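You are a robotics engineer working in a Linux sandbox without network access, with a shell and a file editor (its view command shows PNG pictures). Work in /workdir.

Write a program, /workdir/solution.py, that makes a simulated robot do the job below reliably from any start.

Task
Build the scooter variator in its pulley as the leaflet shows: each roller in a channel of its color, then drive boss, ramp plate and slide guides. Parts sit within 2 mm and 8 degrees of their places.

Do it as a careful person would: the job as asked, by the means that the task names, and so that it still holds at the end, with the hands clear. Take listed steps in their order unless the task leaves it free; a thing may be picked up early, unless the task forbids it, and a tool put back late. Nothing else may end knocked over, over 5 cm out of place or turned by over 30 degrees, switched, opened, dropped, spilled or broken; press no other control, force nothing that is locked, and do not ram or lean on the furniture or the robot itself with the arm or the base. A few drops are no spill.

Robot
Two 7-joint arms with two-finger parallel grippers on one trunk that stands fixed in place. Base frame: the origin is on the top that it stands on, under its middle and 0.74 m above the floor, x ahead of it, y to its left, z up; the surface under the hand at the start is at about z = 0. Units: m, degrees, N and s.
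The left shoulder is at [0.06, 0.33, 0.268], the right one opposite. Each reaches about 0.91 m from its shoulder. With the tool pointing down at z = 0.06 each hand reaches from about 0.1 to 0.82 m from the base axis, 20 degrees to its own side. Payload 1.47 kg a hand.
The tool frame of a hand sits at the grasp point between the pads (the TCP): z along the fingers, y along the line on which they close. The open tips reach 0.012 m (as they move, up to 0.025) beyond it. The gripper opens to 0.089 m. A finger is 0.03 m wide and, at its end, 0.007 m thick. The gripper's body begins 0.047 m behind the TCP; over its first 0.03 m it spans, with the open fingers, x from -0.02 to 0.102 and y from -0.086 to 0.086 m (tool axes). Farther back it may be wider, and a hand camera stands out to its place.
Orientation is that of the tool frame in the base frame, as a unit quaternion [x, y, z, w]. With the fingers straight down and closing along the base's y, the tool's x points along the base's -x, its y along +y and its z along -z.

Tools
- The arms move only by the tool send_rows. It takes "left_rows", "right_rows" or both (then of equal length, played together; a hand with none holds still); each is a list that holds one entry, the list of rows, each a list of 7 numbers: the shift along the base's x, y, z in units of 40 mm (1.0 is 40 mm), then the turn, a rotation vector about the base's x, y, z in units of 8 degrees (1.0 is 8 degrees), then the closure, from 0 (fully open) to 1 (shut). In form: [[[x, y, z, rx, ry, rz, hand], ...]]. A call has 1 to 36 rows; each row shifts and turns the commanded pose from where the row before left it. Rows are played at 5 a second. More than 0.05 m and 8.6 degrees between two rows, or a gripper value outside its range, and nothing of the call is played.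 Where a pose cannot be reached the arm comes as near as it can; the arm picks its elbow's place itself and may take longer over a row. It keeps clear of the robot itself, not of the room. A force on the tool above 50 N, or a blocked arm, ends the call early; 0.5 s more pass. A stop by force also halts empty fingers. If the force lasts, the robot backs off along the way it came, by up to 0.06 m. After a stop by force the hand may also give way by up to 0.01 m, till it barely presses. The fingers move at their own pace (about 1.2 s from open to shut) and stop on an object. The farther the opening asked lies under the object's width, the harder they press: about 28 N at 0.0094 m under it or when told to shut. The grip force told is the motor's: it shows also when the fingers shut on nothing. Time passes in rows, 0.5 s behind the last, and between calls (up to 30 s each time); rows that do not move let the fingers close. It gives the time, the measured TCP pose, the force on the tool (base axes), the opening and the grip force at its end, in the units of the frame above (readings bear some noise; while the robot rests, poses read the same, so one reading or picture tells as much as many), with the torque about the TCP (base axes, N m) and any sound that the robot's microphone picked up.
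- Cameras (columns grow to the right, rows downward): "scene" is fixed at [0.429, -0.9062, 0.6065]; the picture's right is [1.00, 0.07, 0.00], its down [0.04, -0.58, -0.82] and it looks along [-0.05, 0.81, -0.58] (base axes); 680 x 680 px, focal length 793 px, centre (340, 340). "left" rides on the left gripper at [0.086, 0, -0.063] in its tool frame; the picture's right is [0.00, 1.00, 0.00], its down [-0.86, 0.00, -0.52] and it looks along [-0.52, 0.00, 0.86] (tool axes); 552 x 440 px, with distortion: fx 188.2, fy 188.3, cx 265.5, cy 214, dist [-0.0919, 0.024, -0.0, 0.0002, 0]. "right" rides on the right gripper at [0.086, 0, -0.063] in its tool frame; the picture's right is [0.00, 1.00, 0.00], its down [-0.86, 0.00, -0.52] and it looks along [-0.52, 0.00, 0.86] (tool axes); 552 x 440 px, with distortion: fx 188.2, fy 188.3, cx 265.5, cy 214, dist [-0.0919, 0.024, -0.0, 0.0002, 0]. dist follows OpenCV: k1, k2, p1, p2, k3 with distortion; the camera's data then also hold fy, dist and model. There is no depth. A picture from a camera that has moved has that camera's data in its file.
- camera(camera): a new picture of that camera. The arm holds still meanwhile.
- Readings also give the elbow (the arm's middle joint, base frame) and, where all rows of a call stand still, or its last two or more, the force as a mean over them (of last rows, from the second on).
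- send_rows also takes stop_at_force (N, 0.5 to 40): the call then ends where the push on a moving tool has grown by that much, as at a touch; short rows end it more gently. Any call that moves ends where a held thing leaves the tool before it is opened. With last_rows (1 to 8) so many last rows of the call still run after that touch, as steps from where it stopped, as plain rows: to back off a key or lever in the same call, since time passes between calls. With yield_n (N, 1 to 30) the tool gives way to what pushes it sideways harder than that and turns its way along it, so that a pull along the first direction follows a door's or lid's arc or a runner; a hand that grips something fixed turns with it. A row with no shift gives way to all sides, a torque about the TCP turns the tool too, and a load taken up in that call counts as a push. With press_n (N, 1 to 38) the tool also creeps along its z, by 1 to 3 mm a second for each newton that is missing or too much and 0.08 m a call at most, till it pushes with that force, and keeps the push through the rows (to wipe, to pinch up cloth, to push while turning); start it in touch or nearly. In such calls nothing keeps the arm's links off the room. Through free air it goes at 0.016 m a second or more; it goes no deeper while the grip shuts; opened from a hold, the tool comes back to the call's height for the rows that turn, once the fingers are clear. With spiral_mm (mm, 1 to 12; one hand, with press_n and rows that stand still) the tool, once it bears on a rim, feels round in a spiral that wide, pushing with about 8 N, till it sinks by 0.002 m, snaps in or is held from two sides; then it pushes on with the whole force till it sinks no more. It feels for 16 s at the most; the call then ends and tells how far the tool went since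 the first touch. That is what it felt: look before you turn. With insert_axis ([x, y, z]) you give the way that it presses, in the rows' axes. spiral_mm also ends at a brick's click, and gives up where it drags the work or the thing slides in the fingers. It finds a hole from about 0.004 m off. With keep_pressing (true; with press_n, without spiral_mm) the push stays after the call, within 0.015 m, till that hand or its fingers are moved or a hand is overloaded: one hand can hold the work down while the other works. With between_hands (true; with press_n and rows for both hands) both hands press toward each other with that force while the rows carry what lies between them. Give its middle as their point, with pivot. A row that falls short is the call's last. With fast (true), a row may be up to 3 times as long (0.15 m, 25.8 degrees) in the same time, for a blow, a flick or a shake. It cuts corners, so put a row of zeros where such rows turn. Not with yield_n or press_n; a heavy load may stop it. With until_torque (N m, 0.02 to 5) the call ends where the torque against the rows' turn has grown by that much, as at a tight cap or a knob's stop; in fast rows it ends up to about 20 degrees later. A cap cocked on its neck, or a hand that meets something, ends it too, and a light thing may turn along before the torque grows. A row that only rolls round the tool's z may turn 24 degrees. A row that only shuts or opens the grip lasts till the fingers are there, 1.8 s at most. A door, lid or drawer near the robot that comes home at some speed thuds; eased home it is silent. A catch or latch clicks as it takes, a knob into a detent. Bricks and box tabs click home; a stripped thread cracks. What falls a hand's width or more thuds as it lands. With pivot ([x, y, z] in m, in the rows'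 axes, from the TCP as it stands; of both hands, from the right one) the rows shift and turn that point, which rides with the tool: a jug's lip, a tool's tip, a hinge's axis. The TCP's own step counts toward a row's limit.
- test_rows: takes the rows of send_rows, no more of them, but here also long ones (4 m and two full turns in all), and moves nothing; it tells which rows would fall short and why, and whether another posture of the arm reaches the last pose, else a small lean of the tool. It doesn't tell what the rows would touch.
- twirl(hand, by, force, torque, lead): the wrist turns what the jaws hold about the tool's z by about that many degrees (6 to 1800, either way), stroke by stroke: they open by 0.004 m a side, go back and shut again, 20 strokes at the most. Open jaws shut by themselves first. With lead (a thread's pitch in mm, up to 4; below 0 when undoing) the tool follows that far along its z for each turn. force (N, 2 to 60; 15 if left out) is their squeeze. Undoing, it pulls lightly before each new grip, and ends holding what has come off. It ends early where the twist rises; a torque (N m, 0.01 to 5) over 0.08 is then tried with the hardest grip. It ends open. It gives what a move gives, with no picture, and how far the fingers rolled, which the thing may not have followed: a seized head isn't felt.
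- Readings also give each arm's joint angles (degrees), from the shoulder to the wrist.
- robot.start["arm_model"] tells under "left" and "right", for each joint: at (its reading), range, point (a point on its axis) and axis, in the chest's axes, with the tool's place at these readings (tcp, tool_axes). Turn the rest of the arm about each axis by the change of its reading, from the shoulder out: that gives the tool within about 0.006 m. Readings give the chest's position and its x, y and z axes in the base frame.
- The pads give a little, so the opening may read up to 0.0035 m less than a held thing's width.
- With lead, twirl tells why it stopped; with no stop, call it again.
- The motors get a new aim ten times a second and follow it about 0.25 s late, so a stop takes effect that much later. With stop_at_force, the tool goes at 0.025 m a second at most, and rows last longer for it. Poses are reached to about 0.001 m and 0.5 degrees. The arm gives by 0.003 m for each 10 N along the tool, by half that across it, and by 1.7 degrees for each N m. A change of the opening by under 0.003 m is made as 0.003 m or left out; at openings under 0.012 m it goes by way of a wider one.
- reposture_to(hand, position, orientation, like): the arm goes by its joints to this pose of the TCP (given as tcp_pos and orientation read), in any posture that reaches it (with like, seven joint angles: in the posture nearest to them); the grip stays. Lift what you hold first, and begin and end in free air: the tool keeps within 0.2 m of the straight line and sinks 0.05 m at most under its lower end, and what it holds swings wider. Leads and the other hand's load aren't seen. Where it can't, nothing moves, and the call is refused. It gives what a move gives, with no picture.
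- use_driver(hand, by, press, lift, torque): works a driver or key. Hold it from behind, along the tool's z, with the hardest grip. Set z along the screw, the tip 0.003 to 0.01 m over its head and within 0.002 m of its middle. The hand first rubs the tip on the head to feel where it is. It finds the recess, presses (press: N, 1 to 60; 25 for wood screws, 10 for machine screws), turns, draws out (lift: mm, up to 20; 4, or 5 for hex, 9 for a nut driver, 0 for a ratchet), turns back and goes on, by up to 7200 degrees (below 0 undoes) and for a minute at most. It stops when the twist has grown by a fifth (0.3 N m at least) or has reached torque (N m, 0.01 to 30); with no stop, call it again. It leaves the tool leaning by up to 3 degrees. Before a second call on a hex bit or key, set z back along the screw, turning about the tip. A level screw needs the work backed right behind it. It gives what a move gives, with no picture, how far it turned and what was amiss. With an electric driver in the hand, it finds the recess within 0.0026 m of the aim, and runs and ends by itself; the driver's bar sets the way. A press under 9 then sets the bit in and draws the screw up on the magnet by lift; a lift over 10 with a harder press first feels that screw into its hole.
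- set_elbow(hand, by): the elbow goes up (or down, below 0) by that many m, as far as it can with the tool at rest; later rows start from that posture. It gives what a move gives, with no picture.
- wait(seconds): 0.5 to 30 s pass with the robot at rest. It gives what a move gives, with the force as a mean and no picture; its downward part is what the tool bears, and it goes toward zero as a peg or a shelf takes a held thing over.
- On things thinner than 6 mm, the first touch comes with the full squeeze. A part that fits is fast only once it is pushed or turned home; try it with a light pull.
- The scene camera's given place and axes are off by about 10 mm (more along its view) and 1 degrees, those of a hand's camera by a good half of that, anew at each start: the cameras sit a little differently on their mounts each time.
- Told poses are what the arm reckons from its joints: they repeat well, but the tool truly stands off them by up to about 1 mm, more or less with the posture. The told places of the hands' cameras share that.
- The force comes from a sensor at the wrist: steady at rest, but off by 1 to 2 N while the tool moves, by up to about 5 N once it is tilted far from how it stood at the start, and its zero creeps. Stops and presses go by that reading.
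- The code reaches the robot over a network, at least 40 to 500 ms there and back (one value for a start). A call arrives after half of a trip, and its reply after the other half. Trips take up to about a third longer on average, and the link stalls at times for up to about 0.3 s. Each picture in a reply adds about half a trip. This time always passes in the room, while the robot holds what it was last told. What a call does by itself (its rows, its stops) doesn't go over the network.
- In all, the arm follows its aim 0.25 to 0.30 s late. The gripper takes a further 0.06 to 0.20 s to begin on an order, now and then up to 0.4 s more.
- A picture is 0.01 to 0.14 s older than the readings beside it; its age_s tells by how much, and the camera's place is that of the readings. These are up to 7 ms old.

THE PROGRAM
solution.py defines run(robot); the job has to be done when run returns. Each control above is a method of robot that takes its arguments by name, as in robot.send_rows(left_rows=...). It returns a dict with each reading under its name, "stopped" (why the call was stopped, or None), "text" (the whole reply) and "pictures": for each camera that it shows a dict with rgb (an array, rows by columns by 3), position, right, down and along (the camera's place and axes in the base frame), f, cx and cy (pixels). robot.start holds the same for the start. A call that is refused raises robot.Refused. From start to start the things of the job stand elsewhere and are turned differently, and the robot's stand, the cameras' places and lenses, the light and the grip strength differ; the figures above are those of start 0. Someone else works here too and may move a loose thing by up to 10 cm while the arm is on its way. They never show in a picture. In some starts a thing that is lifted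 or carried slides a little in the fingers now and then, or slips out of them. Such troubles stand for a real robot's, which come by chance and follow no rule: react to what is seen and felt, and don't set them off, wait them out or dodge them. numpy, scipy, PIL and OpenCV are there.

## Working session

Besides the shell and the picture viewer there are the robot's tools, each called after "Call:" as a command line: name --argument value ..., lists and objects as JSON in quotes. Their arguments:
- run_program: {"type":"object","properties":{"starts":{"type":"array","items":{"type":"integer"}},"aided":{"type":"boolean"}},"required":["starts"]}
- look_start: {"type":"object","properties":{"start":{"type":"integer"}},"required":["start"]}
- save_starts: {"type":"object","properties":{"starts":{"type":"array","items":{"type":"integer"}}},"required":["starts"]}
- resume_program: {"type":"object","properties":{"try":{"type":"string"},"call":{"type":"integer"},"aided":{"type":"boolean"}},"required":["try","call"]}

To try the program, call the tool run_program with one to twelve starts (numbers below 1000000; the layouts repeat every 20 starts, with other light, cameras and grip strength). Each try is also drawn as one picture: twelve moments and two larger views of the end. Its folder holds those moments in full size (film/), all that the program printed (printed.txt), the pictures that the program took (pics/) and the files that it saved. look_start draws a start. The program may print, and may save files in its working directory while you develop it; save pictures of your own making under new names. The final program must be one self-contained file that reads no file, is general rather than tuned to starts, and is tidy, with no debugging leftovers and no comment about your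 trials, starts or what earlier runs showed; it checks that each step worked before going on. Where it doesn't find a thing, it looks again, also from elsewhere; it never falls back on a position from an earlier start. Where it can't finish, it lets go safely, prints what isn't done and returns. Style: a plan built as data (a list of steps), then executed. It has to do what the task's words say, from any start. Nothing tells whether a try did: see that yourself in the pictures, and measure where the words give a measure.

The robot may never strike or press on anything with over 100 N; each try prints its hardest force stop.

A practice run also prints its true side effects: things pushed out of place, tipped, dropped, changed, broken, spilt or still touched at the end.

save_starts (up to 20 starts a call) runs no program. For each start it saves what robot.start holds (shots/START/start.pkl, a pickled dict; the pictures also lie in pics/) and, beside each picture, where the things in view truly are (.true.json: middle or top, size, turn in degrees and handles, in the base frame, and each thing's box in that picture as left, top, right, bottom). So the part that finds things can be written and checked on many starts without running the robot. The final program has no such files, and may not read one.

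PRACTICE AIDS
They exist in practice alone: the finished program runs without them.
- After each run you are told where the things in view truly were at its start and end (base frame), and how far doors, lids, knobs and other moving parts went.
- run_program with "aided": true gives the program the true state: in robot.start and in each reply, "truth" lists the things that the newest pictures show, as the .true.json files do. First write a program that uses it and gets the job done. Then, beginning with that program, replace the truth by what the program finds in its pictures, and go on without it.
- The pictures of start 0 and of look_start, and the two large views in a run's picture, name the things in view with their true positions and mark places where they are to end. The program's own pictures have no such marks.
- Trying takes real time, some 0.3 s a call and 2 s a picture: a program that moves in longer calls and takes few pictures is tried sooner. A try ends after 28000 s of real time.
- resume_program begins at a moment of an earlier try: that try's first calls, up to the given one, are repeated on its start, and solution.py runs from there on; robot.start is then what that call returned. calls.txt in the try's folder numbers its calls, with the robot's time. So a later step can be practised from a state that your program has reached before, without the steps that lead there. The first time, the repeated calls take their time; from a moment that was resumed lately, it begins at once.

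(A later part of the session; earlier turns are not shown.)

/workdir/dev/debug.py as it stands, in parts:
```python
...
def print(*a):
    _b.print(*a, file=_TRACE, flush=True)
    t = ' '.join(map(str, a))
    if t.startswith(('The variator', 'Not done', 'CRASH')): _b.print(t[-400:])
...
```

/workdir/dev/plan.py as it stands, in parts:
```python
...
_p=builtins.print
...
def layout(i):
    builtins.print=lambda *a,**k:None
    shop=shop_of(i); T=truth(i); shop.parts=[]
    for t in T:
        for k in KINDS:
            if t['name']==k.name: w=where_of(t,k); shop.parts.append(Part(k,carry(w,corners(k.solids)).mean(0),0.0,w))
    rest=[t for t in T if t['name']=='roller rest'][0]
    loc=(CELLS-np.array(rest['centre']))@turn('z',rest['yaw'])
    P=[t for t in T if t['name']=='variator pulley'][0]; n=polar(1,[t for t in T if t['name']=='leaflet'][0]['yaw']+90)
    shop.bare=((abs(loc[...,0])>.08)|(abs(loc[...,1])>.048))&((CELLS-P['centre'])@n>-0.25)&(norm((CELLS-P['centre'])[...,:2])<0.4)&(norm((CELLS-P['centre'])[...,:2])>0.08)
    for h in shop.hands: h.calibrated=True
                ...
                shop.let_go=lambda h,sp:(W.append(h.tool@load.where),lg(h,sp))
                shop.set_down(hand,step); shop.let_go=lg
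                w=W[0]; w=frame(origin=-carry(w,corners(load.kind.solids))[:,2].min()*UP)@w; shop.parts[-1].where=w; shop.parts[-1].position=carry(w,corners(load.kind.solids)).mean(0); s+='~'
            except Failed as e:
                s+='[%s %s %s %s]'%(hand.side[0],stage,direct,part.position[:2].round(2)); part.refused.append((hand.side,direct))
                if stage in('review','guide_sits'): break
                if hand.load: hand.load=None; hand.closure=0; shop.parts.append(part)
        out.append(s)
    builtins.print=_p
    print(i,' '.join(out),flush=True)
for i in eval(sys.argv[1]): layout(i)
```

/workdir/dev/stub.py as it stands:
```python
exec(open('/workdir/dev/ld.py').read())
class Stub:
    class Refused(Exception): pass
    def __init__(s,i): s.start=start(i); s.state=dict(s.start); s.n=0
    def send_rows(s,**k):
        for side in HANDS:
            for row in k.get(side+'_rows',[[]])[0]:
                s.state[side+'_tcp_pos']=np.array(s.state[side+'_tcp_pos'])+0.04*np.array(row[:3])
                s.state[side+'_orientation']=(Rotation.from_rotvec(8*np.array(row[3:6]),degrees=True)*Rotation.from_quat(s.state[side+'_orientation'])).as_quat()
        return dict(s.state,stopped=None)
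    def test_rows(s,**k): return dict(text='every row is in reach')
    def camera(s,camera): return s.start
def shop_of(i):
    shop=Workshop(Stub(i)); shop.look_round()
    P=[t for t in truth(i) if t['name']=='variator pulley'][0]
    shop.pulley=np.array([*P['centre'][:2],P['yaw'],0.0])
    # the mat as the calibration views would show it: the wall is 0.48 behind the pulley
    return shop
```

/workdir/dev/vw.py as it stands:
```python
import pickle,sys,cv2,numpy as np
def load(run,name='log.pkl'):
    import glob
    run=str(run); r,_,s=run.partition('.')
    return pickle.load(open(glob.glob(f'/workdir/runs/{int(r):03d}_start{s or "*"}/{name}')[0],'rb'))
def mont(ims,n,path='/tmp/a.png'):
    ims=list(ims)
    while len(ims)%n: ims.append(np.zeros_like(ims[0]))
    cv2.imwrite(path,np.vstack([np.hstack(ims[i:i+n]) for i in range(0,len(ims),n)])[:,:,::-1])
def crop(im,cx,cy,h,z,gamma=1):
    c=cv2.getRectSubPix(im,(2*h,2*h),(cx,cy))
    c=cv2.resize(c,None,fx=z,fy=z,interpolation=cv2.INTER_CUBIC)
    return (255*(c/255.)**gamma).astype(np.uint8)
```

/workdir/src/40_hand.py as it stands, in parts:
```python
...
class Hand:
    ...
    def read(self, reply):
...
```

```bash
cd /workdir; cat src/45_grips.py src/50_checks.py; sed -n 1,260p src/60_shop.py
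```

```text
# ---------------------------------------------------------------- holding a part

@dataclass(frozen=True)
class Pinch:
    """A place where the pads can hold a part, in the part's frame."""
    width: float
    face: np.ndarray            # points midway between the two faces that the pads press on
    depth: float                # how far the finger tips go beyond the middle of these
    line: tuple = None          # along which the fingers close; None is any line across the part's z
    collar: tuple = ()          # (radius, z) of rings that stand out beside the pads
    headings: tuple = tuple(range(0, 360, 30))      # from which it is taken if it stands and has no line


def on_axis(low, high):
    return lattice([0], [0], np.linspace(low, high, 6)) * MM


# The first pinch of each shape is the one with which it is seated.
PINCHES = {
    "roller": [Pinch(0.015, np.vstack([ring(0.005, 0, 6), ring(0.008, 0, 12)]), 0.0, (0, 0, 1)),
               Pinch(0.020, on_axis(-6, 6), 0.003)],
    "boss": [Pinch(0.020, on_axis(38, 47), 0.0065, collar=((0.016, 0.034),)),
             Pinch(0.026, on_axis(4, 24), 0.004, collar=((0.016, 0.034),)),
             Pinch(0.032, on_axis(32.5, 34), 0.006)],
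    "plate": [Pinch(0.032, on_axis(12, 17), 0.004, collar=((0.021, 0.009), (0.028, 0.009)),
                    headings=tuple(lattice([0, 120, 240], [0, -25, 25]).sum(1)))],
    "guide": [Pinch(0.017, lattice([-5, 0, 5], [0], [7, 10, 13]) * MM, 0.0035, (0, 1, 0)),
              Pinch(0.015, lattice([0], [-6, 0, 6], [7, 10, 13]) * MM, 0.0035, (1, 0, 0)),
              Pinch(0.015, lattice([-3, 1, 5], [-3.5, 3.5], [7.5]) * MM, 0.002, (0, 0, 1))],
}
LEANS = (-22, -12, 0, 12, 24, 36, 50)


@dataclass
class Load:
    kind: Kind
    where: np.ndarray   # the part's frame in the tool frame

    @property
    def points(self):
        return carry(self.where, corners(self.kind.solids))

    def balls(self):
        return np.column_stack([self.points[::3], np.full(len(self.points[::3]), 0.001)])

    def pose_for(self, where):
        return pose_of(where @ np.linalg.inv(self.where))


@dataclass
class Grasp:
    pose: np.ndarray
    width: float
    opening: float


def load_of(kind, tool, where):
    """What a tool holds that has closed on a part. The pads centre it and square it up."""
    held = np.linalg.inv(tool) @ where
    if kind.shape == "roller" and abs(held[1, 2]) > 0.9:
        held[:3, :3], held[1, 3] = DOWN @ LYING, 0.0
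    elif tilt_of(kind, where[2, 2]) < 3 and abs(tool[2, 2]) > 0.999:
        yaw = bearing(where[:3, 0]) - pose_of(tool)[3]
        held[:3, :3], held[1, 3] = DOWN @ turn("z", 90 * round(yaw / 90) if kind is GUIDE else yaw), 0.0
    return Load(kind, held)


def tilt_of(kind, rise):
    """How far a part is from the attitude in which it is seated, from the rise of its own z."""
    angle = np.degrees(np.arccos(np.clip(rise, -1, 1)))
    return abs(angle - 90) if kind.shape == "roller" else angle


def pinch_poses(kind, pinch, where, direct):
    """The poses that put the pads on a pinch, and how much of its face each covers.

    The direct ones hold the part so that it can go straight into the pulley."""
    if pinch.line is None:
        upright = abs(where[2, 2]) > 0.96
        yaws = bearing(where[:3, 0 if upright else 2]) + np.array(pinch.headings if upright else (0, 180))
    else:
        line = where[:3, :3] @ pinch.line
        yaws = bearing(line) + np.array([90, -90] if abs(line[2]) < 0.45 else [])
    if not direct:
        choices = LEANS, span(0.008, 0.008), span(0.006, 0.003)
    elif kind.shape == "roller":
        choices = LEANS[:-1], [0], [0, -0.003]
    else:
        choices = [0], [0], [0]
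    yaw, lean, aside, deeper = lattice(yaws, *choices).T
    reach, poses = finger_reach(pinch.width), np.column_stack([np.zeros((len(yaw), 3)), yaw, lean])
    axes = tool_axes(poses)
    offsets = np.column_stack([aside, 0 * aside, pinch.depth + deeper - reach])
    poses[:, :3] = carry(where, pinch.face.mean(0)) + np.einsum("nij,nj->ni", axes, offsets)

    def in_tool(points):
        return np.moveaxis((carry(where, points) - poses[:, None, :3]) @ axes, -1, 0)

    x, _, z = in_tool(pinch.face)
    cover = ((abs(x) < FINGER_HALF_WIDTH - 0.0015) & (z < reach - 0.0018)).mean(1)
    for radius, height in pinch.collar:
        x, y, z = in_tool(ring(radius, height, 36))
        cover[((abs(x) < FINGER_HALF_WIDTH + 0.001) & (z < reach + 0.001) & (abs(y) > pinch.width / 2)).any(1)] = 0
    return poses[cover > 0.15], cover[cover > 0.15]


# ---------------------------------------------------------------- the seats

@dataclass(frozen=True)
class Seat:
    origin: tuple       # where the part's frame comes, for a seat at angle 0 in the pulley's frame
    turns: tuple        # its axes there, all alike by its symmetry
    entry: float        # the height above that from which it can touch the pulley
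    force: float        # with which it is felt into place
    leeway: float       # how far above its place it may be let go


SEATS = {
    "roller": Seat((0.038, 0, 0.045), tuple(turn("z", flip) @ turn("y", lean) @ LYING
                                            for flip in (0, 180) for lean in (0, 12, -12)), 0.008, 4, 0.005),
    "boss": Seat((0, 0, 0.016), tuple(turn("z", range(0, 360, 30))), 0.033, 12, 0.018),
    "plate": Seat((0, 0, 0.0455), tuple(turn("z", FINS)), 0.017, 6, 0.0025),
    "guide": Seat((GUIDE_RADIUS, 0, 0.0487), (np.eye(3),), 0.014, 5, 0.0025),
}


# ---------------------------------------------------------------- checking the work
# seat is a frame on the pulley's axis, at the mat's height, with x towards the part's place.

PLATE_TOP, GUIDE_TOP = 0.054, 0.0637
SEATED_RADIUS = {"roller": 0.030, "guide": GUIDE_RADIUS}
# For a part on the pulley: the height at which it shows, its least width, how far out it is
# looked for, and the height for its frame.
LUMPS = {"roller": (0.041, 0.0135, 0.062, 0.0415), "plate": (0.056, 0.04, 0.1, 0.047), "guide": (0.060, 0.0125, 0.056, 0.0515)}


def share(view, material, points):
    """How much of these points, as far as they are seen, shows the material."""
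    values = view.sample(np.where(view.clear, view.looks[material], np.nan), points)
    return np.nansum(values) / max(np.isfinite(values).sum(), 1)


def covered(view, spot):
    return share(view, "gold", carry(pulley_frame(spot), ring(0.036, PLATE_TOP, 36))) > 0.6


def roller_sits(view, seat, kind):
    """Whether a roller lies at the foot of this channel, and between its walls."""
    angle, across = lattice(np.radians([-48, -25, 0, 25]), [-0.005, 0, 0.005]).T
    top = carry(seat, np.column_stack([0.030 + 0.01 * np.sin(angle), across, 0.036 + 0.01 * np.cos(angle)]))
    walls = carry(seat, lattice([0.026, 0.030, 0.034], [-0.0105, 0.0105], [0.040]))
    shares = [share(view, kind.material, points) for points in (top[:3], top[3:], walls)]
    if not (shares[0] < 0.2 or (shares[0] > 0.8 and shares[1] > 0.7 and shares[2] < 0.15)): print("    roller?", np.round(shares, 2))  # dbg
    return shares[0] > 0.3 and shares[1] > 0.58 and shares[2] < 0.3


def boss_sits(view, seat):
    """Whether the boss's bright end, with its dark hole, shows over the bore."""
    hole, end = (np.median(view.sample(view.colours[..., 1], carry(seat, ring(radius, 0.066, 16))))
                 for radius in (0.003, 0.0078))
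    if 0.7 < end / (2 * hole + 0.35) < 1.5: print("    boss?", hole, end)  # dbg
    return end > 2 * hole + 0.35


def plate_sits(view, spot):
    """Whether the plate's three notches lie round the fins."""
    plate, agreeing = fit_plate(view, pulley_frame(spot) @ frame(SEATS["plate"].turns[0], SEATS["plate"].origin))
    offsets = np.array(list(notch_offsets(spot, plate).values()))
    print("    plate sits", agreeing, (offsets * 1000).round(2).tolist())  # dbg
    return agreeing >= 35 and abs(offsets).max() < 0.002


def notch_taken(view, seat):
    """Whether something hides the plate on both sides of this notch."""
    return share(view, "gold", carry(seat, lattice(GUIDE_RADIUS + span(0.004, 0.002), [-0.007, 0.007], [PLATE_TOP]))) < 0.4


def guide_misses(view, seat):
    """How far a guide's top edges show from their places, where the plate is behind them."""
    rows = [((GUIDE_RADIUS + x, side * 0.0085, GUIDE_TOP), (0, -side, 0), (1, 0, 0))
            for side in (-1, 1) for x in (-0.005, -0.0035, -0.002)]
    edges = Edges.repeated(rows, [0])
    eye = carry(np.linalg.inv(seat), view.position)
    shows, pixels, _ = edges.find(view, seat, 5)
    found = carry(np.linalg.inv(seat), view.at_height(pixels, seat[2, 3] + GUIDE_TOP))
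    misses = np.where(shows, ((found - edges.points) * edges.outward).sum(1), 0.01)
    return np.median(misses[((eye - edges.points) * edges.outward).sum(1) > 0].reshape(-1, 3), axis=1)


def lumps(view, kind, spot):
    """The frames in which parts of this kind seem to lie on the pulley."""
    z, width, radius, origin = LUMPS[kind.shape]
    mask, cell = view.looks[kind.material] * view.clear, 0.0005
    ticks = span(radius, cell)
    cells = carry(pulley_frame(spot), lattice(ticks, ticks, [z])).reshape(len(ticks), -1, 3)
    plan = np.uint8((view.sample(mask, cells) > 0.5) & (norm(cells[..., :2] - spot[:2]) < radius))
    plan = cv2.morphologyEx(plan, cv2.MORPH_CLOSE, np.ones((9, 9) if kind is GUIDE else (1, 1)))
    cv2.drawContours(plan, cv2.findContours(plan, cv2.RETR_EXTERNAL, cv2.CHAIN_APPROX_NONE)[0], -1, 1, -1)
    disc = cv2.getStructuringElement(cv2.MORPH_ELLIPSE, (int(width / cell) | 1,) * 2)
    count, labels = cv2.connectedComponents(cv2.morphologyEx(plan, cv2.MORPH_OPEN, disc))
    for k in range(1, count):
        centre = cells[labels == k, :2].mean(0)
        offsets = (cells[(cv2.dilate(np.uint8(labels == k), np.ones((9, 9))) & plan) > 0, :2] - centre) @ [1, 1j]
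        heading = np.angle(-(offsets ** 4).sum(), True) / 4 if kind is GUIDE else np.angle((offsets ** 2).sum(), True) / 2
        if 0.018 < norm(centre - spot[:2]) < radius - 0.005 or kind is PLATE:
            yield frame(turn("z", heading) @ ATTITUDES[kind.shape][0][0], [*centre, origin])
# ---------------------------------------------------------------- the work

@dataclass(frozen=True)
class Step:
    kind: Kind
    angle: float = 0.0      # where its seat lies round the pulley

    def __str__(self):
        return self.kind.name + (f" at {self.angle:.0f} degrees" if self.kind not in (BOSS, PLATE) else "")


PLAN = [*(Step(RED, angle) for angle in CHANNELS["red"]),
        *(Step(YELLOW, angle) for angle in CHANNELS["yellow"]),
        Step(BOSS),
        Step(PLATE),
        *(Step(GUIDE, angle) for angle in FINS)]
TRIES_PER_STEP = 12

CELL = 0.01
CELLS = lattice(np.arange(0, 0.85, CELL), span(0.85, CELL), [0]).reshape(85, -1, 3)
ALL_ROUND = np.arange(0, 360, 20)


def awkwardness(hand, places):
    """How far the places lie outside the ring in which the hand works with ease."""
    return (abs(norm((places - hand.shoulder)[..., :2]) - 0.42) - 0.15).clip(0)


class Workshop:
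    def __init__(self, robot):
        self.robot = robot
        self.hands = [Hand(robot, side) for side in HANDS]
        self.hand = self.room = self.pulley = None      # the working hand, the Room, the pulley's spot
        self.parts, self.done = [], set()
        self.touched = False        # the work may have changed since it was last checked
        self.misses = Counter()     # how often a hand has found no way to a step's seat
        self.bare = np.zeros(CELLS.shape[:2], bool)

    def sector(self, step):
        """The frame on the pulley's axis whose x points to the step's seat."""
        return pulley_frame(self.pulley) @ frame(turn("z", step.angle))

    def seats(self, step):
        seat = SEATS[step.kind.shape]
        return [self.sector(step) @ frame(axes, seat.origin) for axes in seat.turns]

    def mark(self, step, done):
        self.done = self.done | {step} if done else self.done - {step}

    # ------------------------------------------------------------ getting about

    def posts(self, but=None):
        """What stands on the mat, but for one part; for a part astray, the pulley in detail."""
        posts = [part.post for part in self.parts if part is not but and part.doubt < DOUBTFUL and not part.astray]
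        if but is None or not but.astray:
            return [(*self.pulley[:2], 0.061, 0.066), (*self.pulley[:2], 0.082, 0.022), *posts]
        relief = [(0, 0, 0.06, 0.0405), (0, 0, 0.02, HUB_Z), *((0.0585, a, 0.002, RIM_Z) for a in range(0, 360, 5)),
                  *((r, a, 0.0015, FIN_Z) for r, a in lattice([0.0475, 0.052, 0.056], FINS))]
        for step in self.done:
            relief += {"roller": [(0.03, step.angle, 0.009, 0.046)], "boss": [(0, 0, 0.016, 0.05), (0, 0, 0.01, 0.066)],
                       "plate": [(0, 0, 0.053, PLATE_TOP), (0, 0, 0.016, 0.064)],
                       "guide": [(GUIDE_RADIUS, step.angle, 0.0105, GUIDE_TOP)]}[step.kind.shape]
        return posts + [(*carry(pulley_frame(self.pulley), polar(r, a))[:2], *size) for r, a, *size in relief]

    def gaps(self, poses, balls, posts=()):
        return (self.room.gap(ball_centres(poses, balls), posts) - balls[:, 3]).min(-1)

    def slack(self, hand, poses):
        """How far the arm is from its own limits, from the wall and from the other arm."""
        flange = poses[..., :3] - FLANGE * tool_axes(poses)[..., 2]
        return np.minimum.reduce([hand.slack(poses), (self.room.wall_gap(hand.elbow(poses)) - 0.08) / 0.04,
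                                  (norm((flange - self.other(hand).shoulder)[..., :2]) - 0.175) / 0.06])

    def ease(self, hand, poses):
        """How well the poses suit the arm: below 0 not at all, 1 at best."""
        return np.minimum(self.slack(hand, poses), self.gaps(poses, HAND_BALLS) / 0.015)

    def ways(self, hand, goal, gate):
        """The ways to a pose that keep clear of the room and of the arm's limits."""
        balls = hand.balls()
        for way in hand.ways(hand.pose, goal, gate):
            poses = np.vstack([way[0], in_steps(way, 0.02, 10)])
            if all(spare.min() >= min(0.0, spare[0]) for spare in (self.gaps(poses, balls), self.slack(hand, poses))):
                yield way

    def travel(self, hand, options, gate=None):
        """Goes to the first pose of the first option whose poses are all in reach; returns its index."""
        ways = ((index, way) for index, poses in enumerate(options[:60])
                for way in itertools.islice(self.ways(hand, poses[0], gate), 3 if gate else 1))
        for index, way in itertools.islice(ways, 15):
            if hand.reaches([*way, *options[index][1:]]):
                if hand.move(*way) or norm(hand.pose[:3] - way[-1, :3]) > 0.008:
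                    raise Failed(f"the {hand.side} hand was stopped on its way")
                return index
        raise NoWay(f"the {hand.side} hand finds no way")

    def visit(self, hand, poses, merit=0.0):
        """Goes to the one of these poses that is best to reach."""
        ease = self.ease(hand, poses)
        merit = merit + ease - abs(hand.roll(poses) - hand.roll(hand.pose)) / 300
        self.travel(hand, [[poses[i]] for i in np.argsort(-merit) if ease[i] > 0])

    def park(self, hand):
        """Swings the arm up and outward, as far as the room lets it."""
        out, radius, roll = lattice(np.arange(-45, 121, 15), [0.25, 0.4], [-45, 45]).T
        headings = np.sign(hand.shoulder[1]) * out
        places = hand.shoulder * [1, 1, 0] + polar(radius, headings, 0.62 - 0.65 * radius)
        self.visit(hand, np.column_stack([places, headings + 180 + roll, 0 * roll]), out / 30 + 5 * radius)

    def other(self, hand):
        return next(other for other in self.hands if other is not hand)

    def nearest_hand(self):
        return min(self.hands, key=lambda hand: norm(hand.shoulder[:2] - self.pulley[:2]))

    def take_over(self, hand):
        """Makes this the working hand, with the other out of its way."""
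        if hand is not self.hand:
            self.park(self.other(hand))
            self.hand = hand
        if not hand.calibrated:
            self.calibrate(hand)

    # ------------------------------------------------------------ looking

    def note(self, view):
        """Remembers the bare mat and the loose parts that the view shows."""
        mat = np.where(view.clear, view.looks["mat"], np.nan)
        seen, steep = view.sample(mat, CELLS), norm((CELLS - view.position)[..., :2]) < 1.3 * view.position[2]
        self.bare = np.where(steep & np.isfinite(seen), seen > 0.5, self.bare)
        self.parts = [part for part in self.parts if norm(part.position - view.position) > part.doubt + 0.3
                      or not (view.sample(mat, part.position + ring(0.55 * part.kind.radius, 0, 6)) > 0.8).all()]
        for part in (part for kind in KINDS for part in blobs(view, kind)):
            hidden = self.room.leaflet_gap(np.linspace(view.position, part.position, 30)).min() < 0
            taken = any(norm(part.position[:2] - post[:2]) < post[2] for post in [*ROBOT_POSTS, (*self.pulley[:2], 0.082)])
            if hidden or taken or self.room.wall_gap(part.position) < 0.1:
                continue
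            known = [other for other in self.parts if other.kind is part.kind
                     and norm((other.position - part.position)[:2]) < part.kind.radius + 0.012]
            if not known:
                self.parts.append(part)
            elif part.doubt < known[0].doubt + 0.05 and known[0].where is None:
                known[0].position, known[0].doubt = part.position, part.doubt

    def look_round(self):
        """Finds the leaflet and the pulley, turning the wrists for other views if need be."""
        views = [hand.view_in(self.robot.start) for hand in self.hands]
        for swing in (40, -80, None):
            leaflet, leaflet_fit = find_leaflet(views)
            pulley, pulley_fit = spot_pulley(views, lattice(np.arange(0.1, 0.7, 0.006), span(0.6, 0.006), [0]))
            print("  first look", leaflet.round(3), round(leaflet_fit, 2), pulley.round(3), round(pulley_fit, 2))  # dbg
            if min(leaflet_fit, pulley_fit) > (1.8 if swing else 1.2):
                break
            if swing is None:
                raise Failed("the leaflet and the pulley are not seen")
            for hand in self.hands:
                hand.move(hand.pose + [0, 0, 0, swing, 0])
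                views.append(hand.look())
        self.room, self.pulley = Room(leaflet), np.r_[pulley, 0.0]
        for view in views:
            self.room.note_mat(view)
        for view in views:
            self.note(view)

    def calibrate(self, hand):
        """Looks at the pulley from several sides, to learn how the camera sits on the hand."""
        views, spots = [], []
        centre, yaws, rim_only = self.pulley, np.arange(0, 120, 3), Step(PLATE) in self.done
        for k, roll in enumerate(np.linspace(100, -100, 5) * (1 if hand.roll(hand.pose) > 0 else -1)):
            radius, aside, twist = lattice([0.04, 0.02], np.arange(-180, 180, 30), [-30, 0, 30]).T
            places = polar(radius, 144 * k + aside, (0.115, 0.145)[k % 2]) + [*centre[:2], 0]
            poses = np.column_stack([places, bearing(places - hand.shoulder) + 180 + roll + twist, 0 * twist])
            try:
                self.visit(hand, poses, 30 * radius - abs(aside) / 200 - abs(twist) / 100)
            except NoWay:
                continue
            view = hand.look()
            spot, fit = match_marks(view, centre, 0.03, yaws, rim_only, span(0.016, 0.008))
            if fit > 0.3:
                views.append(view)
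                spots.append(spot)
                centre, yaws = spots[0], spots[0][2] + span(9, 3)
        if len(views) < 3:
            raise Failed("the pulley's marks are not seen")
        spot, mount, agreeing = fit_pulley(views, spots, hand.mount, rim_only)
        print("  calibrated", hand.side, spot.round(4), mount.round(4), agreeing, len(views))  # dbg
        if self.other(hand).calibrated:
            spot[2] = self.pulley[2] + wrap(spot[2] - self.pulley[2], 120)
        self.pulley, hand.mount = spot, mount
        if agreeing < (25 if rim_only else 60):
            raise Failed("the pulley's marks are not seen clearly")
        hand.calibrated = True
        for view in views:
            self.note(view)

    def see_pulley(self, view, rim_only):
        """Follows the pulley, which has some play in its stand; returns whether its marks are seen."""
        for reach, swing in ((0.002, 6), (0.008, 60)):
            guesses = [self.pulley, match_marks(view, self.pulley, reach, self.pulley[2] + span(swing, 3), rim_only)[0]]
            spot, _, agreeing = max((fit_pulley([view], [guess], rim_only=rim_only) for guess in guesses), key=lambda fit: fit[2])
            print("    pulley", ((spot - self.pulley) * [1000, 1000, 1, 1000]).round(2), agreeing)  # dbg
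            if agreeing >= 16:
                self.pulley = spot
                return True
        return False

    def look_at(self, hand, point, aheads=(0.08, 0.055, 0.03), yaws=ALL_ROUND, height=0.1):
        """A view of the point, with the TCP that far ahead of it. At 0.086 the camera is right above."""
        yaw, ahead, z = lattice(yaws, aheads, [height, height + 0.06]).T
        poses = np.column_stack([polar(ahead, yaw, z) + [*point[:2], 0], yaw, 0 * yaw])
        self.visit(hand, poses, 30 * ahead - 15 * z)
        return hand.look()

    def promising(self, kind):
        return [part for part in self.parts if part.kind is kind and part.doubt < DOUBTFUL and len(part.refused) < 4]

    def search(self, kind):
        """Takes pictures from high up, from one place after another, till such a part shows."""
        known = len(self.promising(kind))
        for hand, aside, yaw in itertools.product((self.hand, self.other(self.hand)), (0, 0.25), (0, 120, 240)):
            self.take_over(hand)
            places = self.pulley[:2] + lattice(span(0.3, 0.1), span(0.3, 0.1))
            poses = np.column_stack([places, np.tile([0.28, yaw + 60 * (aside > 0), 0], (len(places), 1))])
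            try:
                self.visit(hand, poses, -8 * norm(places - self.pulley[:2] - polar(aside, yaw + 60)[:2]))
            except NoWay:
                continue
            view = hand.look()
            self.room.note_mat(view)
            self.note(view)
            if len(self.promising(kind)) > known:
                return

    def examine(self, hand, part):
        """Looks at a part from close by, from above and from the side; returns the view from above."""
        kind, views, points = part.kind, [], []
        for aheads in ((0.08, 0.055, 0.03), (0.0, -0.02)):
            views.append(self.look_at(hand, part.position, aheads))
            near = [seen.position for seen in blobs(views[-1], kind) if norm(seen.position - part.position) < 0.035]
            part.position = min(near, key=lambda position: norm(position - part.position), default=part.position)
            if not near and not points:
                part.where, part.doubt = None, part.doubt + 2 * DOUBTFUL
                self.note(views[0])
                raise Failed(f"the {kind.name} is not where it was seen")
            points.append(part.position)
        centre, miss = crossing(views, points)
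        fit = identify(views, kind, centre if miss < 0.004 else points[0])
        print("    examined", (centre * 1000).round(1), round(miss * 1000, 1), (fit.where[:3, 3] * 1000).round(1), bearing(fit.where[:3, 0]).round(1), "up", fit.where[2, :3].round(2), round(fit.misfit, 3))  # dbg
        if fit.misfit > 0.45:
            part.where, part.doubt = None, part.doubt + 2 * DOUBTFUL
            raise Failed(f"what seemed a {kind.name} does not look like one")
        part.where, part.doubt = fit.where, 0.0
        part.position = carry(fit.where, corners(kind.solids)).mean(0)
        part.clutter = clutter_round(views, kind, fit.where)
        self.note(views[0])
        return views[0]

    def guide_sits(self, hand, step):
        """Whether the guide is in its place and at its height, seen from above and from the side."""
        middle, radial = self.seats(step)[0][:3, 3], self.pulley[2] + step.angle
```

```bash
cd /workdir; sed -n 260,610p src/60_shop.py; cat dev/debug.py dev/ld.py
```

```text
        middle, radial = self.seats(step)[0][:3, 3], self.pulley[2] + step.angle
        views = [self.look_at(hand, middle, height=0.11),
                 self.look_at(hand, middle, [0.016], radial + lattice([-90, 90], span(15, 15)).sum(1), 0.11)]
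        above, aside = (guide_misses(view, self.sector(step)) for view in views)
        print("    guide", step.angle, (above * 1000).round(1), (aside * 1000).round(1))  # dbg
        return (abs(above) < 0.0025).all() and ((aside > -0.0013) & (aside < 0.0025)).all()

    def review(self):
        """Checks the work. Whatever seems amiss gets a second look, from another side."""
        expected, yaws = set(self.done), ALL_ROUND
        for _ in range(2):
            view = self.look_at(self.hand, self.pulley, [0.055], yaws, 0.11)
            yaws = self.hand.pose[3] + np.arange(60, 301, 20)
            self.inspect(view)
            if self.done == expected and not any(part.astray for part in self.parts):
                break

    def inspect(self, view):
        """Learns from a view down on the pulley which steps are done and what lies astray on it."""
        closed = covered(view, self.pulley)
        if not self.see_pulley(view, closed):
            raise Failed("the pulley's marks are not seen")
        self.note(view)
        plates = list(lumps(view, PLATE, self.pulley))
        taken = [step for step in PLAN if step.kind is GUIDE and closed and notch_taken(view, self.sector(step))]
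        for step in PLAN:
            if step.kind is GUIDE:
                self.mark(step, step in taken and self.guide_sits(self.hand, step))
            elif step.kind is PLATE:
                self.mark(step, closed and ((taken and step in self.done) or plate_sits(view, self.pulley)))
            elif not plates:
                sector = self.sector(step)
                self.mark(step, boss_sits(view, sector) if step.kind is BOSS else roller_sits(view, sector, step.kind))

        strays = [(GUIDE, frame(origin=0.003 * UP) @ self.seats(step)[0]) for step in taken if step not in self.done]
        if plates and Step(PLATE) not in self.done:
            strays = [(PLATE, plates[0])]
        for kind in (GUIDE,) if Step(PLATE) in self.done else () if plates else (RED, YELLOW):
            seated = [carry(self.sector(step), [SEATED_RADIUS[kind.shape], 0, 0])
                      for step in [*self.done, *taken] if step.kind is kind]
            strays += [(kind, where) for where in lumps(view, kind, self.pulley)
                       if all(norm((where[:3, 3] - place)[:2]) > 0.009 for place in seated)]
        earlier = [part for part in self.parts if part.astray]
        self.parts = [part for part in self.parts if not part.astray]
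        for kind, where in strays:
            same = [part for part in earlier if norm(part.position - where[:3, 3]) < 0.005]
            self.parts += same[:1] or [Part(kind, where[:3, 3], 0.0, where, astray=True)]
            print("    astray", kind.name, (carry(np.linalg.inv(pulley_frame(self.pulley)), where[:3, 3]) * 1000).round(1))  # dbg

    # ------------------------------------------------------------ planning

    def endings(self, hand, step, load, start):
        """For each way of seating the load: the hand's pose and its merit, nan if out of reach."""
        poses = np.array([load.pose_for(seat) for seat in self.seats(step)])
        poses[:, 2] += FINGER_HALF_WIDTH * np.sin(np.radians(abs(poses[:, 4])))
        ease = self.ease(hand, poses)
        merit = ease - abs(poses[:, 4]) / 15 - abs(hand.roll(poses) - hand.roll(start)) / 600
        return poses, np.where(ease > 0, merit, np.nan)

    def grasps(self, hand, step, part, direct):
        """The hand's grasps of a part with their merits, the best first.

        Direct ones lead straight to the seat; the others set it down better first."""
        kind = part.kind
        usual = frame(ATTITUDES[kind.shape][0][0], part.position * [1, 1, kind.shape == "roller"])
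        where = usual if part.where is None else part.where
        if direct and (part.astray or tilt_of(kind, where[2, 2]) > (15 if kind.shape == "roller" else 3)):
            return []
        found, posts = [], self.posts(but=part)
        for pinch, spare in itertools.product(PINCHES[kind.shape][:1 if direct else None], (0.014, 0.007)):
            poses, cover = pinch_poses(kind, pinch, where, direct)
            balls = hand_balls(pinch.width + spare)
            ease, gaps = self.ease(hand, poses), self.gaps(poses, balls, posts)
            cramped = np.minimum(self.gaps(poses, balls, part.clutter), gaps).clip(None, 0.002) - 0.002
            merit = ease + 2 * np.sqrt(cover) + 250 * cramped + 30 * spare - abs(poses[:, 4]) / (25 if direct else 80)
            merit -= sum(1.0 * (abs(wrap(poses[:, 3] - yaw)) < 25) for yaw in part.tried)
            if not direct:
                x, _, z = (where[:3, 2] @ tool_axes(poses)).T
                leans = np.radians(np.linspace(LEANS[0], LEANS[-1], 19))[:, None]
                merit -= tilt_of(kind, np.sin(leans) * x - np.cos(leans) * z).min(0) / 15 + 3
            for i in np.flatnonzero((ease > 0) & (gaps > 0)):
                ending = self.endings(hand, step, load_of(kind, tool_frame(poses[i]), where), poses[i])[1] if direct else [0]
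                if np.isfinite(ending).any():
                    found.append((merit[i] + np.nanmax(ending), Grasp(poses[i], pinch.width, pinch.width + spare)))
        return sorted(found, key=lambda option: -option[0])

    def choose(self, step, parts):
        """The part to take next, the hand for it, and whether it can go straight to its seat."""
        choices = []
        for direct, part, hand in itertools.product((True, False), parts, self.hands):
            grasps = self.grasps(hand, step, part, direct)
            if grasps:
                merit = grasps[0][0] + 0.7 * (hand is self.hand) + 8 * part.astray - 2 * part.doubt
                setbacks = part.refused.count((hand.side, direct)) + direct * self.misses[step, hand]
                choices.append((merit - 2.5 * setbacks, part, hand, direct))
        print("    choices", [(round(float(m), 1), p.position[:2].round(2).tolist(), h.side, d) for m, p, h, d in sorted(choices, key=lambda c: -c[0])[:3]])  # dbg
        return max(choices, key=lambda choice: choice[0])[1:] if choices else None

    # ------------------------------------------------------------ handling

    def pick(self, hand, step, part, direct, from_above):
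        kind, where = part.kind, part.where
        grasps = [grasp for _, grasp in self.grasps(hand, step, part, direct)]
        grasp = grasps[self.travel(hand, [[hand.aloft(grasp.pose), grasp.pose] for grasp in grasps])]
        part.tried.append(grasp.pose[3])
        hand.set_opening(grasp.opening)
        hand.move(hand.aloft(grasp.pose, carry(where, corners(kind.solids))[:, 2].max() + 0.012), step=0.02, rest=2)
        if from_above is not None:
            view = hand.look()
            where = refit([from_above, view], kind, where).where
            print("    again", ((where - part.where)[:3, 3] * 1000).round(1), round(float(misfit_of([view], kind, where)), 3), "grasp", grasp.pose[3:].round(), grasp.width, grasp.opening)  # dbg
            if misfit_of([view], kind, where) > 0.45 or norm((where - part.where)[:2, 3]) > 0.003:
                part.where = None
                part.refused.pop()
                raise Failed(f"the {kind.name} has moved")
            where = rested(kind, where)
        pose = pose_of(where @ np.linalg.inv(part.where) @ tool_frame(grasp.pose))
        hand.move(raised(pose, hand.pose[2] - pose[2] - 0.005), step=0.015, rest=2)
        if part.astray:
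            if hand.feel_to(pose, 4):
                hand.move(raised(hand.pose, 0.0015))
        elif hand.feel_to(raised(pose, 0.004), 5) or hand.move(pose, step=0.002, rest=2):
            raise Failed(f"the fingers met something beside the {kind.name}")
        hand.set_opening(0.0)
        print("    gripped", hand.opening, ((hand.pose - pose)[:3] * 1000).round(1), hand.force)  # dbg
        if abs(hand.opening - grasp.width) > (0.004 if direct else 0.008):
            hand.set_opening(grasp.opening)
            raise Failed(f"the fingers missed the {kind.name}")
        self.parts.remove(part)
        hand.load = load_of(kind, hand.tool, where)
        if hand.feel_to(raised(hand.pose, 0.015), 15) if part.astray else hand.move(hand.aloft(hand.pose)):
            self.let_go(hand, 0.006)
            raise Failed(f"the {kind.name} is caught")

    def set_down(self, hand, step):
        """Puts the load on a free place of the mat, as upright as the hand can turn it."""
        load = hand.load
        free = CELL * cv2.distanceTransform(self.bare.astype(np.uint8), cv2.DIST_L2, 5)[::3, ::3]
        places = CELLS[::3, ::3][free > load.kind.radius + 0.03]
        places = places[self.room.gap(places + 0.005 * UP, self.posts()) > 0.004]
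        taker = min(self.hands, key=lambda taker: self.misses[step, taker] + awkwardness(taker, self.seats(step)[0][:3, 3]))
        awkward = awkwardness(taker, places)
        crowding = (0.16 - norm(places[:, :2] - self.pulley[:2])).clip(0)
        cost = 3 * norm(places[:, :2] - hand.pose[:2]) + 30 * awkward + 10 * crowding
        index, yaw, lean = lattice(np.argsort(cost)[:25], np.arange(0, 360, 30), np.arange(-42, 55, 6)).T
        poses = np.column_stack([places[index.astype(int)], yaw, lean])
        axes, balls = tool_axes(poses), hand_balls(hand.opening + 0.012)
        part_low = (load.points @ axes[:, 2].T).min(0)
        hand_low = (balls[:, :3] @ axes[:, 2].T - balls[:, 3:]).min(0)
        poses[:, :3] -= axes @ load.points.mean(0) * [1, 1, 0] + np.minimum(part_low, hand_low)[:, None] * UP
        ease = np.minimum(self.ease(hand, poses), self.gaps(raised(poses, 0.016), balls, self.posts()) / 0.015)
        merit = ease - cost[index.astype(int)] - tilt_of(load.kind, axes[:, 2] @ load.where[:3, 2]) / 10 \
            - 200 * (part_low - hand_low).clip(0) - abs(lean) / 100 - abs(hand.roll(poses) - hand.roll(hand.pose)) / 400
        poses = [poses[i] for i in np.argsort(-merit) if ease[i] > 0]
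        pose = poses[self.travel(hand, [[hand.aloft(pose), pose] for pose in poses[:60]])]
        hand.move(raised(pose, 0.022))
        hand.feel_to(raised(pose, -0.008), 4)
        print("    set down", pose.round(3), ((hand.pose - pose)[:3] * 1000).round(1))  # dbg
        self.parts.append(Part(load.kind, carry(hand.tool, load.points).mean(0), 0.0))
        self.let_go(hand, 0.012)

    def let_go(self, hand, spare):
        hand.load = None
        hand.set_opening(hand.opening + spare)
        hand.move(hand.aloft(hand.pose), step=0.012)
        hand.set_opening(FULL_OPENING)

    # ------------------------------------------------------------ seating

    def lower(self, hand, step, turned, height):
        """Feels the load down from that height above its seat; returns whether it got there."""
        seat, pose = SEATS[step.kind.shape], self.endings(hand, step, hand.load, hand.pose)[0][turned]
        if hand.pose[2] > pose[2] + height:
            hand.home_in(raised(pose, height))
        else:
            hand.move(raised(pose, height), step=0.01, rest=2)
        hand.feel_to(pose, seat.force)
        print("    down", ((hand.pose - pose) * [1000, 1000, 1000, 1, 1]).round(1), hand.force)  # dbg
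        return hand.pose[2] - pose[2] < seat.leeway

    def seat_straight(self, hand, step, turned):
        self.see_pulley(hand.look(), False)
        return self.lower(hand, step, turned, SEATS[step.kind.shape].entry)

    def seat_plate(self, hand, step, turned):
        """Lowers the plate, and does so again till its notches are seen to be round the fins."""
        down = False
        for leeway in (0, 0.7, 0.7, 1.4, 1.4):
            view, held = hand.look(), hand.tool @ hand.load.where
            self.see_pulley(view, True)
            plate, agreeing = fit_plate(view, held)
            plate = held if agreeing < 20 else frame(plate[:3, :3], held[:3, 3]) if down else plate
            twist = wrap(bearing(plate[:3, 0]) - self.pulley[2] - FINS[0], 120)
            print("    plate", agreeing, round(twist, 2), ((plate - held)[:3, 3] * 1000).round(1), (plate[2, 3] * 1000).round(1))  # dbg
            if down and abs(twist) < leeway:
                return True
            hand.load.where = np.linalg.inv(hand.tool) @ plate
            down = self.lower(hand, step, turned, 0.005 if down else SEATS["plate"].entry)
        return False

    def seat_guide(self, hand, step, _):
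        """Slips the guide over its fin, shifts it to the plate's notch, and slides it home."""
        view = hand.look()
        self.see_pulley(view, True)
        plate, agreeing = fit_plate(view, self.seats(Step(PLATE))[0])
        aside = np.clip(notch_offsets(self.pulley, plate)[step.angle][1], -MM, MM) * (agreeing >= 15)
        print("    notch", agreeing, round(aside * 1000, 2))  # dbg
        seat, place = SEATS["guide"], self.seats(step)[0]

        def at(outward, sideways, height):
            return hand.load.pose_for(place @ frame(origin=(outward, sideways, height)))

        def offset():
            return carry(np.linalg.inv(place) @ hand.tool, hand.load.where[:3, 3])

        hand.home_in(at(-1.5 * MM, 0, seat.entry))
        for inward, sideways in ((0.4 * MM, aside), (MM, 1.5 * aside), (0.4 * MM, aside - MM), (0.4 * MM, aside + MM)):
            blocked = hand.feel_to(at(-1.5 * MM, sideways / 2, 8 * MM), seat.force) and offset()[2] > 10 * MM
            print("      on fin", blocked, (offset() * 1000).round(1), (hand.force @ place[:3, :3]).round(1))  # dbg
            if not blocked:
                hand.feel_to(at(3 * MM, sideways, 7.5 * MM), 2.5)
                outward = offset()[0] - inward
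                print("      against", (offset() * 1000).round(1), (hand.force @ place[:3, :3]).round(1))  # dbg
                blocked = hand.feel_to(at(outward, sideways, 3.5 * MM), seat.force)
                print("      foot in", blocked, (offset() * 1000).round(1), (hand.force @ place[:3, :3]).round(1))  # dbg
                if not blocked:
                    hand.feel_to(at(outward - 0.5 * MM, 0, 0), seat.force)
                    print("      home", (offset() * 1000).round(1), (hand.force @ place[:3, :3]).round(1))  # dbg
                    if offset()[2] < seat.leeway:
                        return True
            print("      slide True, again")  # dbg
            hand.move(raised(hand.pose, seat.entry - offset()[2]), at(-1.5 * MM, 0, seat.entry), step=0.004, rest=2)
        return False

    def seat(self, hand, step):
        poses, merit = self.endings(hand, step, hand.load, hand.pose)
        order = [i for i in np.argsort(-merit) if np.isfinite(merit[i])]
        gate = None if step.kind in (BOSS, PLATE) else (self.pulley[:2], 0.11)
        try:
            turned = order[self.travel(hand, [[hand.aloft(poses[i]), poses[i]] for i in order], gate)]
        except NoWay:
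            self.misses[step, hand] += 1
            raise
        method = {PLATE: self.seat_plate, GUIDE: self.seat_guide}.get(step.kind, self.seat_straight)
        if not method(hand, step, turned):
            raise Failed(f"the {step.kind.name} does not go in")
        self.done.add(step)
        self.let_go(hand, 0.0032 if step.kind.shape == "roller" else 0.008)

    # ------------------------------------------------------------ the steps

    def attempt(self, step):
        """One try at a step: a part is taken, and either seated or set down for a better grasp."""
        self.take_over(self.hand or self.nearest_hand())
        choice = self.choose(step, self.promising(step.kind))
        if not choice:
            self.search(step.kind)
            choice = self.choose(step, [part for part in self.parts if part.kind is step.kind])
        if not choice:
            raise Failed(f"no {step.kind.name} is in reach")
        part, hand, direct = choice
        part.refused.append((hand.side, direct))
        self.take_over(hand)
        if part.astray:
            self.touched = True
            self.pick(hand, step, part, False, None)
            return self.set_down(hand, step)
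        from_above = self.examine(hand, part)
        part.refused.pop()
        choice = self.choose(step, [part])
        if not choice:
            part.refused.append((hand.side, direct))
            raise Failed(f"the {step.kind.name} cannot be grasped")
        if choice[1] is hand:
            part.refused.append((hand.side, choice[2]))
            self.pick(hand, step, part, choice[2], from_above)
            self.touched = choice[2]
            self.seat(hand, step) if choice[2] else self.set_down(hand, step)

    def free_hand(self, step):
        """Empties the working hand, lifts it clear, and looks what has become of its part."""
        hand, place = self.hand, self.hand.pose[:3]
        with suppress(Dropped):
            hand.move(hand.aloft(hand.pose), step=0.01)
            if hand.load:
                self.set_down(hand, step)
        hand.move(hand.aloft(hand.pose), step=0.01)
        hand.set_opening(FULL_OPENING)
        with suppress(NoWay):
            self.note(self.look_at(hand, place, [0.03], height=0.16))

    def settle(self, step):
        """Follows every try, so that the next starts with an empty hand and the work checked."""
        if self.hand and self.hand.closure > 0:
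            self.touched = True
            self.free_hand(step)
        for hand in [self.hand, self.hand, self.other(self.hand)] * self.touched:
            with suppress(Failed):
                self.take_over(hand)
                self.review()
                self.touched = False
                return
        if self.touched:
            raise Failed("the work cannot be checked")

    def withdraw(self):
        """Leaves the hands empty and clear of the work."""
        hand = self.hand
        if hand.load:
            hand.load = None
            hand.feel_to(hand.pose * [1, 1, 0, 1, 1], 4)
            self.let_go(hand, 0.012)
        hand.move(hand.aloft(hand.pose, 0.12))


def execute(shop, plan):
    """Works through the plan, in its order but for parts that are alike, till all is seen to be done."""
    tries = Counter()
    while waiting := [step for step in plan if step not in shop.done]:
        step = min((step for step in waiting if step.kind is waiting[0].kind), key=lambda step: tries[step] // 3)
        if tries[step] >= TRIES_PER_STEP:
            raise Failed(f"the {step} has failed {tries[step]} times")
        tries[step] += 1
        print(step)  # dbg
        try:
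            shop.attempt(step)
        except Failed as trouble:
            print(f"{step}: {trouble}")
        shop.settle(step)


def run(robot):
    shop = Workshop(robot)
    try:
        shop.look_round()
        execute(shop, PLAN)
    except (Failed, robot.Refused) as trouble:
        print("Giving up:", trouble)
    if shop.hand:
        shop.withdraw()
    missing = [str(step) for step in PLAN if step not in shop.done]
    print("Not done: " + ", ".join(missing) if missing else "The variator is built.")
# ======== development hooks ========
import pickle, traceback, inspect, base64, time as _time
np.set_printoptions(suppress=True, linewidth=200)
_LOG, _SHOP, _STATES, _CALLS, _LAST = [], [], {}, [0], {}
import builtins as _b
_TRACE = open('trace.txt', 'w')
def print(*a):
    _b.print(*a, file=_TRACE, flush=True)
    t = ' '.join(map(str, a))
    if t.startswith(('The variator', 'Not done', 'CRASH')): _b.print(t[-400:])
class _Robot:
    def __init__(s, r): s._r = r; s.start = r.start; s.Refused = r.Refused
    def __getattr__(s, n):
        f = getattr(s._r, n)
        def g(**k):
            _CALLS[0] += 1; d = f(**k); _LAST['reply'] = d
            if d.get('stopped') and 'as much as was asked' not in d['stopped']: print('    [call %d STOP] %s' % (_CALLS[0], d['stopped'][:200]))
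            if 'sound' in d['text'].lower() or 'click' in d['text'].lower(): print('    [sound]', [l for l in d['text'].split('\n') if 'sound' in l.lower() or 'click' in l.lower()])
            return d
        return g
_look = Hand.look
def _logged_look(self):
    v = _look(self); reply = _LAST['reply']
    tags = [f.function for f in inspect.stack()[1:3]]
    _LOG.append(dict(tag=tags[tags[0] == 'look_at'], side=self.side, pic=v.picture, tool=self.tool, w=self.opening, mount=self.mount.copy(),
                     load=None if self.load is None else (self.load.kind.name, self.load.where.copy()), truth=reply.get('truth'),
                     pulley=None if _SHOP[0].pulley is None else _SHOP[0].pulley.copy(), call=_CALLS[0], done=len(_SHOP[0].done)))
    note = ''
    T = reply.get('truth')
    if T and self.load is not None:
        pts = corners(self.load.kind.solids); mid = carry(self.tool @ self.load.where, (pts.min(0) + pts.max(0)) / 2)
        c = [t for t in T if t['name'] == self.load.kind.name]
        if c:
            t = min(c, key=lambda t: norm(t['centre'] - mid)); e = (t['centre'] - mid) @ self.tool[:3, :3] * 1000
            note += ' held %s tilt %s%s' % (e.round(1), t.get('tilt'), ' SLID' if norm(e) > 2.2 else '')
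    if T and _LOG[-1]['tag'] in ('review',):
        P = [t for t in T if t['name'] == 'variator pulley']
        for t in T:
            if P and t['name'] in ('slide guide', 'ramp plate') and t['centre'][2] > 0.04:
                d = np.subtract(t['centre'], P[0]['centre'])
                note += ' %s r%.1f z%.0f tilt%d yaw%d;' % (t['name'][-5:], norm(d[:2]) * 1e3, t['centre'][2] * 1e3, t['tilt'], wrap(t['yaw'] - P[0]['yaw'] - 30 * (t['name'] == 'slide guide'), 120))
    print('    [pic %d %s]' % (len(_LOG) - 1, _LOG[-1]['tag']) + note)
    return v
Hand.look = _logged_look
_init = Workshop.__init__
def _shop_init(self, robot):
    _SHOP.append(self); _init(self, robot)
Workshop.__init__ = _shop_init
def _reaches(self, poses):
    rows = self.rows(np.array(poses))
    t = self.robot.test_rows(**{f"{self.side}_rows": [rows]})["text"]
    ok = "every row is in reach" in t.lower()
    if not ok: print('    [unreach]', self.side, np.round(poses[-1], 3), len(rows), t[:200])
    return ok
Hand.reaches = _reaches
_attempt = Workshop.attempt
def _saving_attempt(s, step):
    if s.hand is not None:
        _STATES[_CALLS[0]] = dict(pulley=s.pulley.copy(), done=[PLAN.index(d) for d in s.done], room=dict(s.room.__dict__), bare=np.packbits(s.bare),
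            parts=[(KINDS.index(p.kind), p.position, p.doubt, p.where, p.astray) for p in s.parts], hand=s.hands.index(s.hand),
            hands=[(h.mount, h.calibrated, h.closure) for h in s.hands])
    print('    [state at call %d, cpu %.0f]' % (_CALLS[0], _time.process_time()))
    return _attempt(s, step)
Workshop.attempt = _saving_attempt
def _restore(s, blob):
    d = pickle.loads(base64.b64decode(blob))
    s.pulley = d['pulley']; s.done = {PLAN[i] for i in d['done']}; s.room = Room(np.zeros(3)); s.room.__dict__.update(d['room'])
    s.bare = np.unpackbits(d['bare'])[:s.bare.size].reshape(s.bare.shape) > 0
    s.parts = [Part(KINDS[k], *rest) for k, *rest in d['parts']]; s.hand = s.hands[d['hand']]
    for h, (m, c, cl) in zip(s.hands, d['hands']): h.mount, h.calibrated, h.closure = m, c, cl
_run = run
def run(robot):
    try:
        _run(_Robot(robot))
    except Exception:
        print('CRASH', traceback.format_exc())
    finally:
        print('[calls %d]' % _CALLS[0])
        pickle.dump(_LOG, open('log.pkl', 'wb')); pickle.dump(_STATES, open('states.pkl', 'wb'))
import glob,pickle,json,sys,time
import numpy as np
np.set_printoptions(suppress=True,linewidth=200)
exec(compile(''.join(open(f).read() for f in sorted(glob.glob('/workdir/src/*.py'))),'solution_src','exec'))
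sys.path.insert(0,'/workdir/dev')
from vw import *
def truth(i):
    th={}
    for cam in ('scene','left','right'):
        for t in json.load(open(f'/workdir/shots/{i}/pics/000_{cam}.true.json'))['things']: th.setdefault((t['name'],tuple(t['centre'])),t)
    return list(th.values())
def start(i): return pickle.load(open(f'/workdir/shots/{i}/start.pkl','rb'))
def mk(l): return View(l['pic'],l['mount'],l['tool'],l['w'])
def zoom(v,centre,h,z,gamma=.6):
    c=v.project(np.array(centre)); lo=np.round(c).astype(int)-h
    im=cv2.copyMakeBorder(v.picture['rgb'],200,200,200,200,0)[lo[1]+200:lo[1]+200+2*h,lo[0]+200:lo[0]+200+2*h]
    im=(255*(cv2.resize(im,None,fx=z,fy=z,interpolation=cv2.INTER_CUBIC)/255.)**gamma).astype(np.uint8)
    def line(pts,col=(0,255,255),closed=True):
        cv2.polylines(im,[np.int32(((v.project(np.array(pts))-lo+.5)*z-.5)*16)],closed,col,1,cv2.LINE_AA,4)
    return im,line
def outline(v,shape,where,h=25,z=8,gamma=.55,draw=True):
    im,line=zoom(v,carry(where,corners(shape)).mean(0),h,z,gamma)
    if draw:
        for s in shape: line(carry(where,s.upper)); line(carry(where,s.lower),(255,0,255))
    return im
```

```bash
cd /workdir; tail -n 12 dev/ld.py; cat /tmp/p0.txt /tmp/p1.txt; (time timeout 550 python3 dev/plan.py "range(0,10)" > /tmp/p0.txt 2>&1) & (timeout 550 python3 dev/plan.py "range(10,20)" > /tmp/p1.txt 2>&1); wait; cat /tmp/p0.txt /tmp/p1.txt
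```

```text
def zoom(v,centre,h,z,gamma=.6):
    c=v.project(np.array(centre)); lo=np.round(c).astype(int)-h
    im=cv2.copyMakeBorder(v.picture['rgb'],200,200,200,200,0)[lo[1]+200:lo[1]+200+2*h,lo[0]+200:lo[0]+200+2*h]
    im=(255*(cv2.resize(im,None,fx=z,fy=z,interpolation=cv2.INTER_CUBIC)/255.)**gamma).astype(np.uint8)
    def line(pts,col=(0,255,255),closed=True):
        cv2.polylines(im,[np.int32(((v.project(np.array(pts))-lo+.5)*z-.5)*16)],closed,col,1,cv2.LINE_AA,4)
    return im,line
def outline(v,shape,where,h=25,z=8,gamma=.55,draw=True):
    im,line=zoom(v,carry(where,corners(shape)).mean(0),h,z,gamma)
    if draw:
        for s in shape: line(carry(where,s.upper)); line(carry(where,s.lower),(255,0,255))
    return im
0 l l l l l l l r r r l
1 r l l l l l [l grasp False [0.19 0.34]][r look2 False [0.19 0.34]][r look2 False [0.19 0.34]][l grasp False [0.19 0.34]][l grasp False [0.19 0.34]] l l l NOCHOICE
10 l l l l l l l l l l l
0 l l l l l l l r r r l
1 r l l l l l [l grasp False [0.19 0.34]][r look2 False [0.19 0.34]][r look2 False [0.19 0.34]][l grasp False [0.19 0.34]][l grasp False [0.19 0.34]] l l l NOCHOICE
10 l l l l l l l l l l l
real	0m10.680s
user	0m10.412s
sys	0m0.169s
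```

```bash
cd /workdir; python3 -X faulthandler dev/plan.py "[2]"; echo rc $?; python3 -X faulthandler dev/plan.py "[11]"; echo rc $?; free -m
```

```text
rc 1
rc 1
               total        used        free      shared  buff/cache   available
Mem:            3984         373        3352          13         483        3610
Swap:              0           0           0
```

```bash
cd /workdir; python3 - <<'E'
s=open('dev/plan.py').read()
s=s.replace("    builtins.print=lambda *a,**k:None\n","    globals()['print']=lambda *a,**k:None\n").replace("    builtins.print=_p\n    print(i","    _p(i")
open('dev/plan.py','w').write(s)
E
python3 dev/plan.py "[2]" 2>&1 | tail; python3 dev/plan.py "[11]" 2>&1 | tail
```

```text
Traceback (most recent call last):
  File "/workdir/dev/plan.py", line 50, in <module>
    for i in eval(sys.argv[1]): layout(i)
                                ~~~~~~^^^
  File "/workdir/dev/plan.py", line 14, in layout
    rest=[t for t in T if t['name']=='roller rest'][0]
         ~~~~~~~~~~~~~~~~~~~~~~~~~~~~~~~~~~~~~~~~~~^^^
IndexError: list index out of range
Traceback (most recent call last):
  File "/workdir/dev/plan.py", line 50, in <module>
    for i in eval(sys.argv[1]): layout(i)
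                                ~~~~~~^^^
  File "/workdir/dev/plan.py", line 14, in layout
    rest=[t for t in T if t['name']=='roller rest'][0]
         ~~~~~~~~~~~~~~~~~~~~~~~~~~~~~~~~~~~~~~~~~~^^^
IndexError: list index out of range
```

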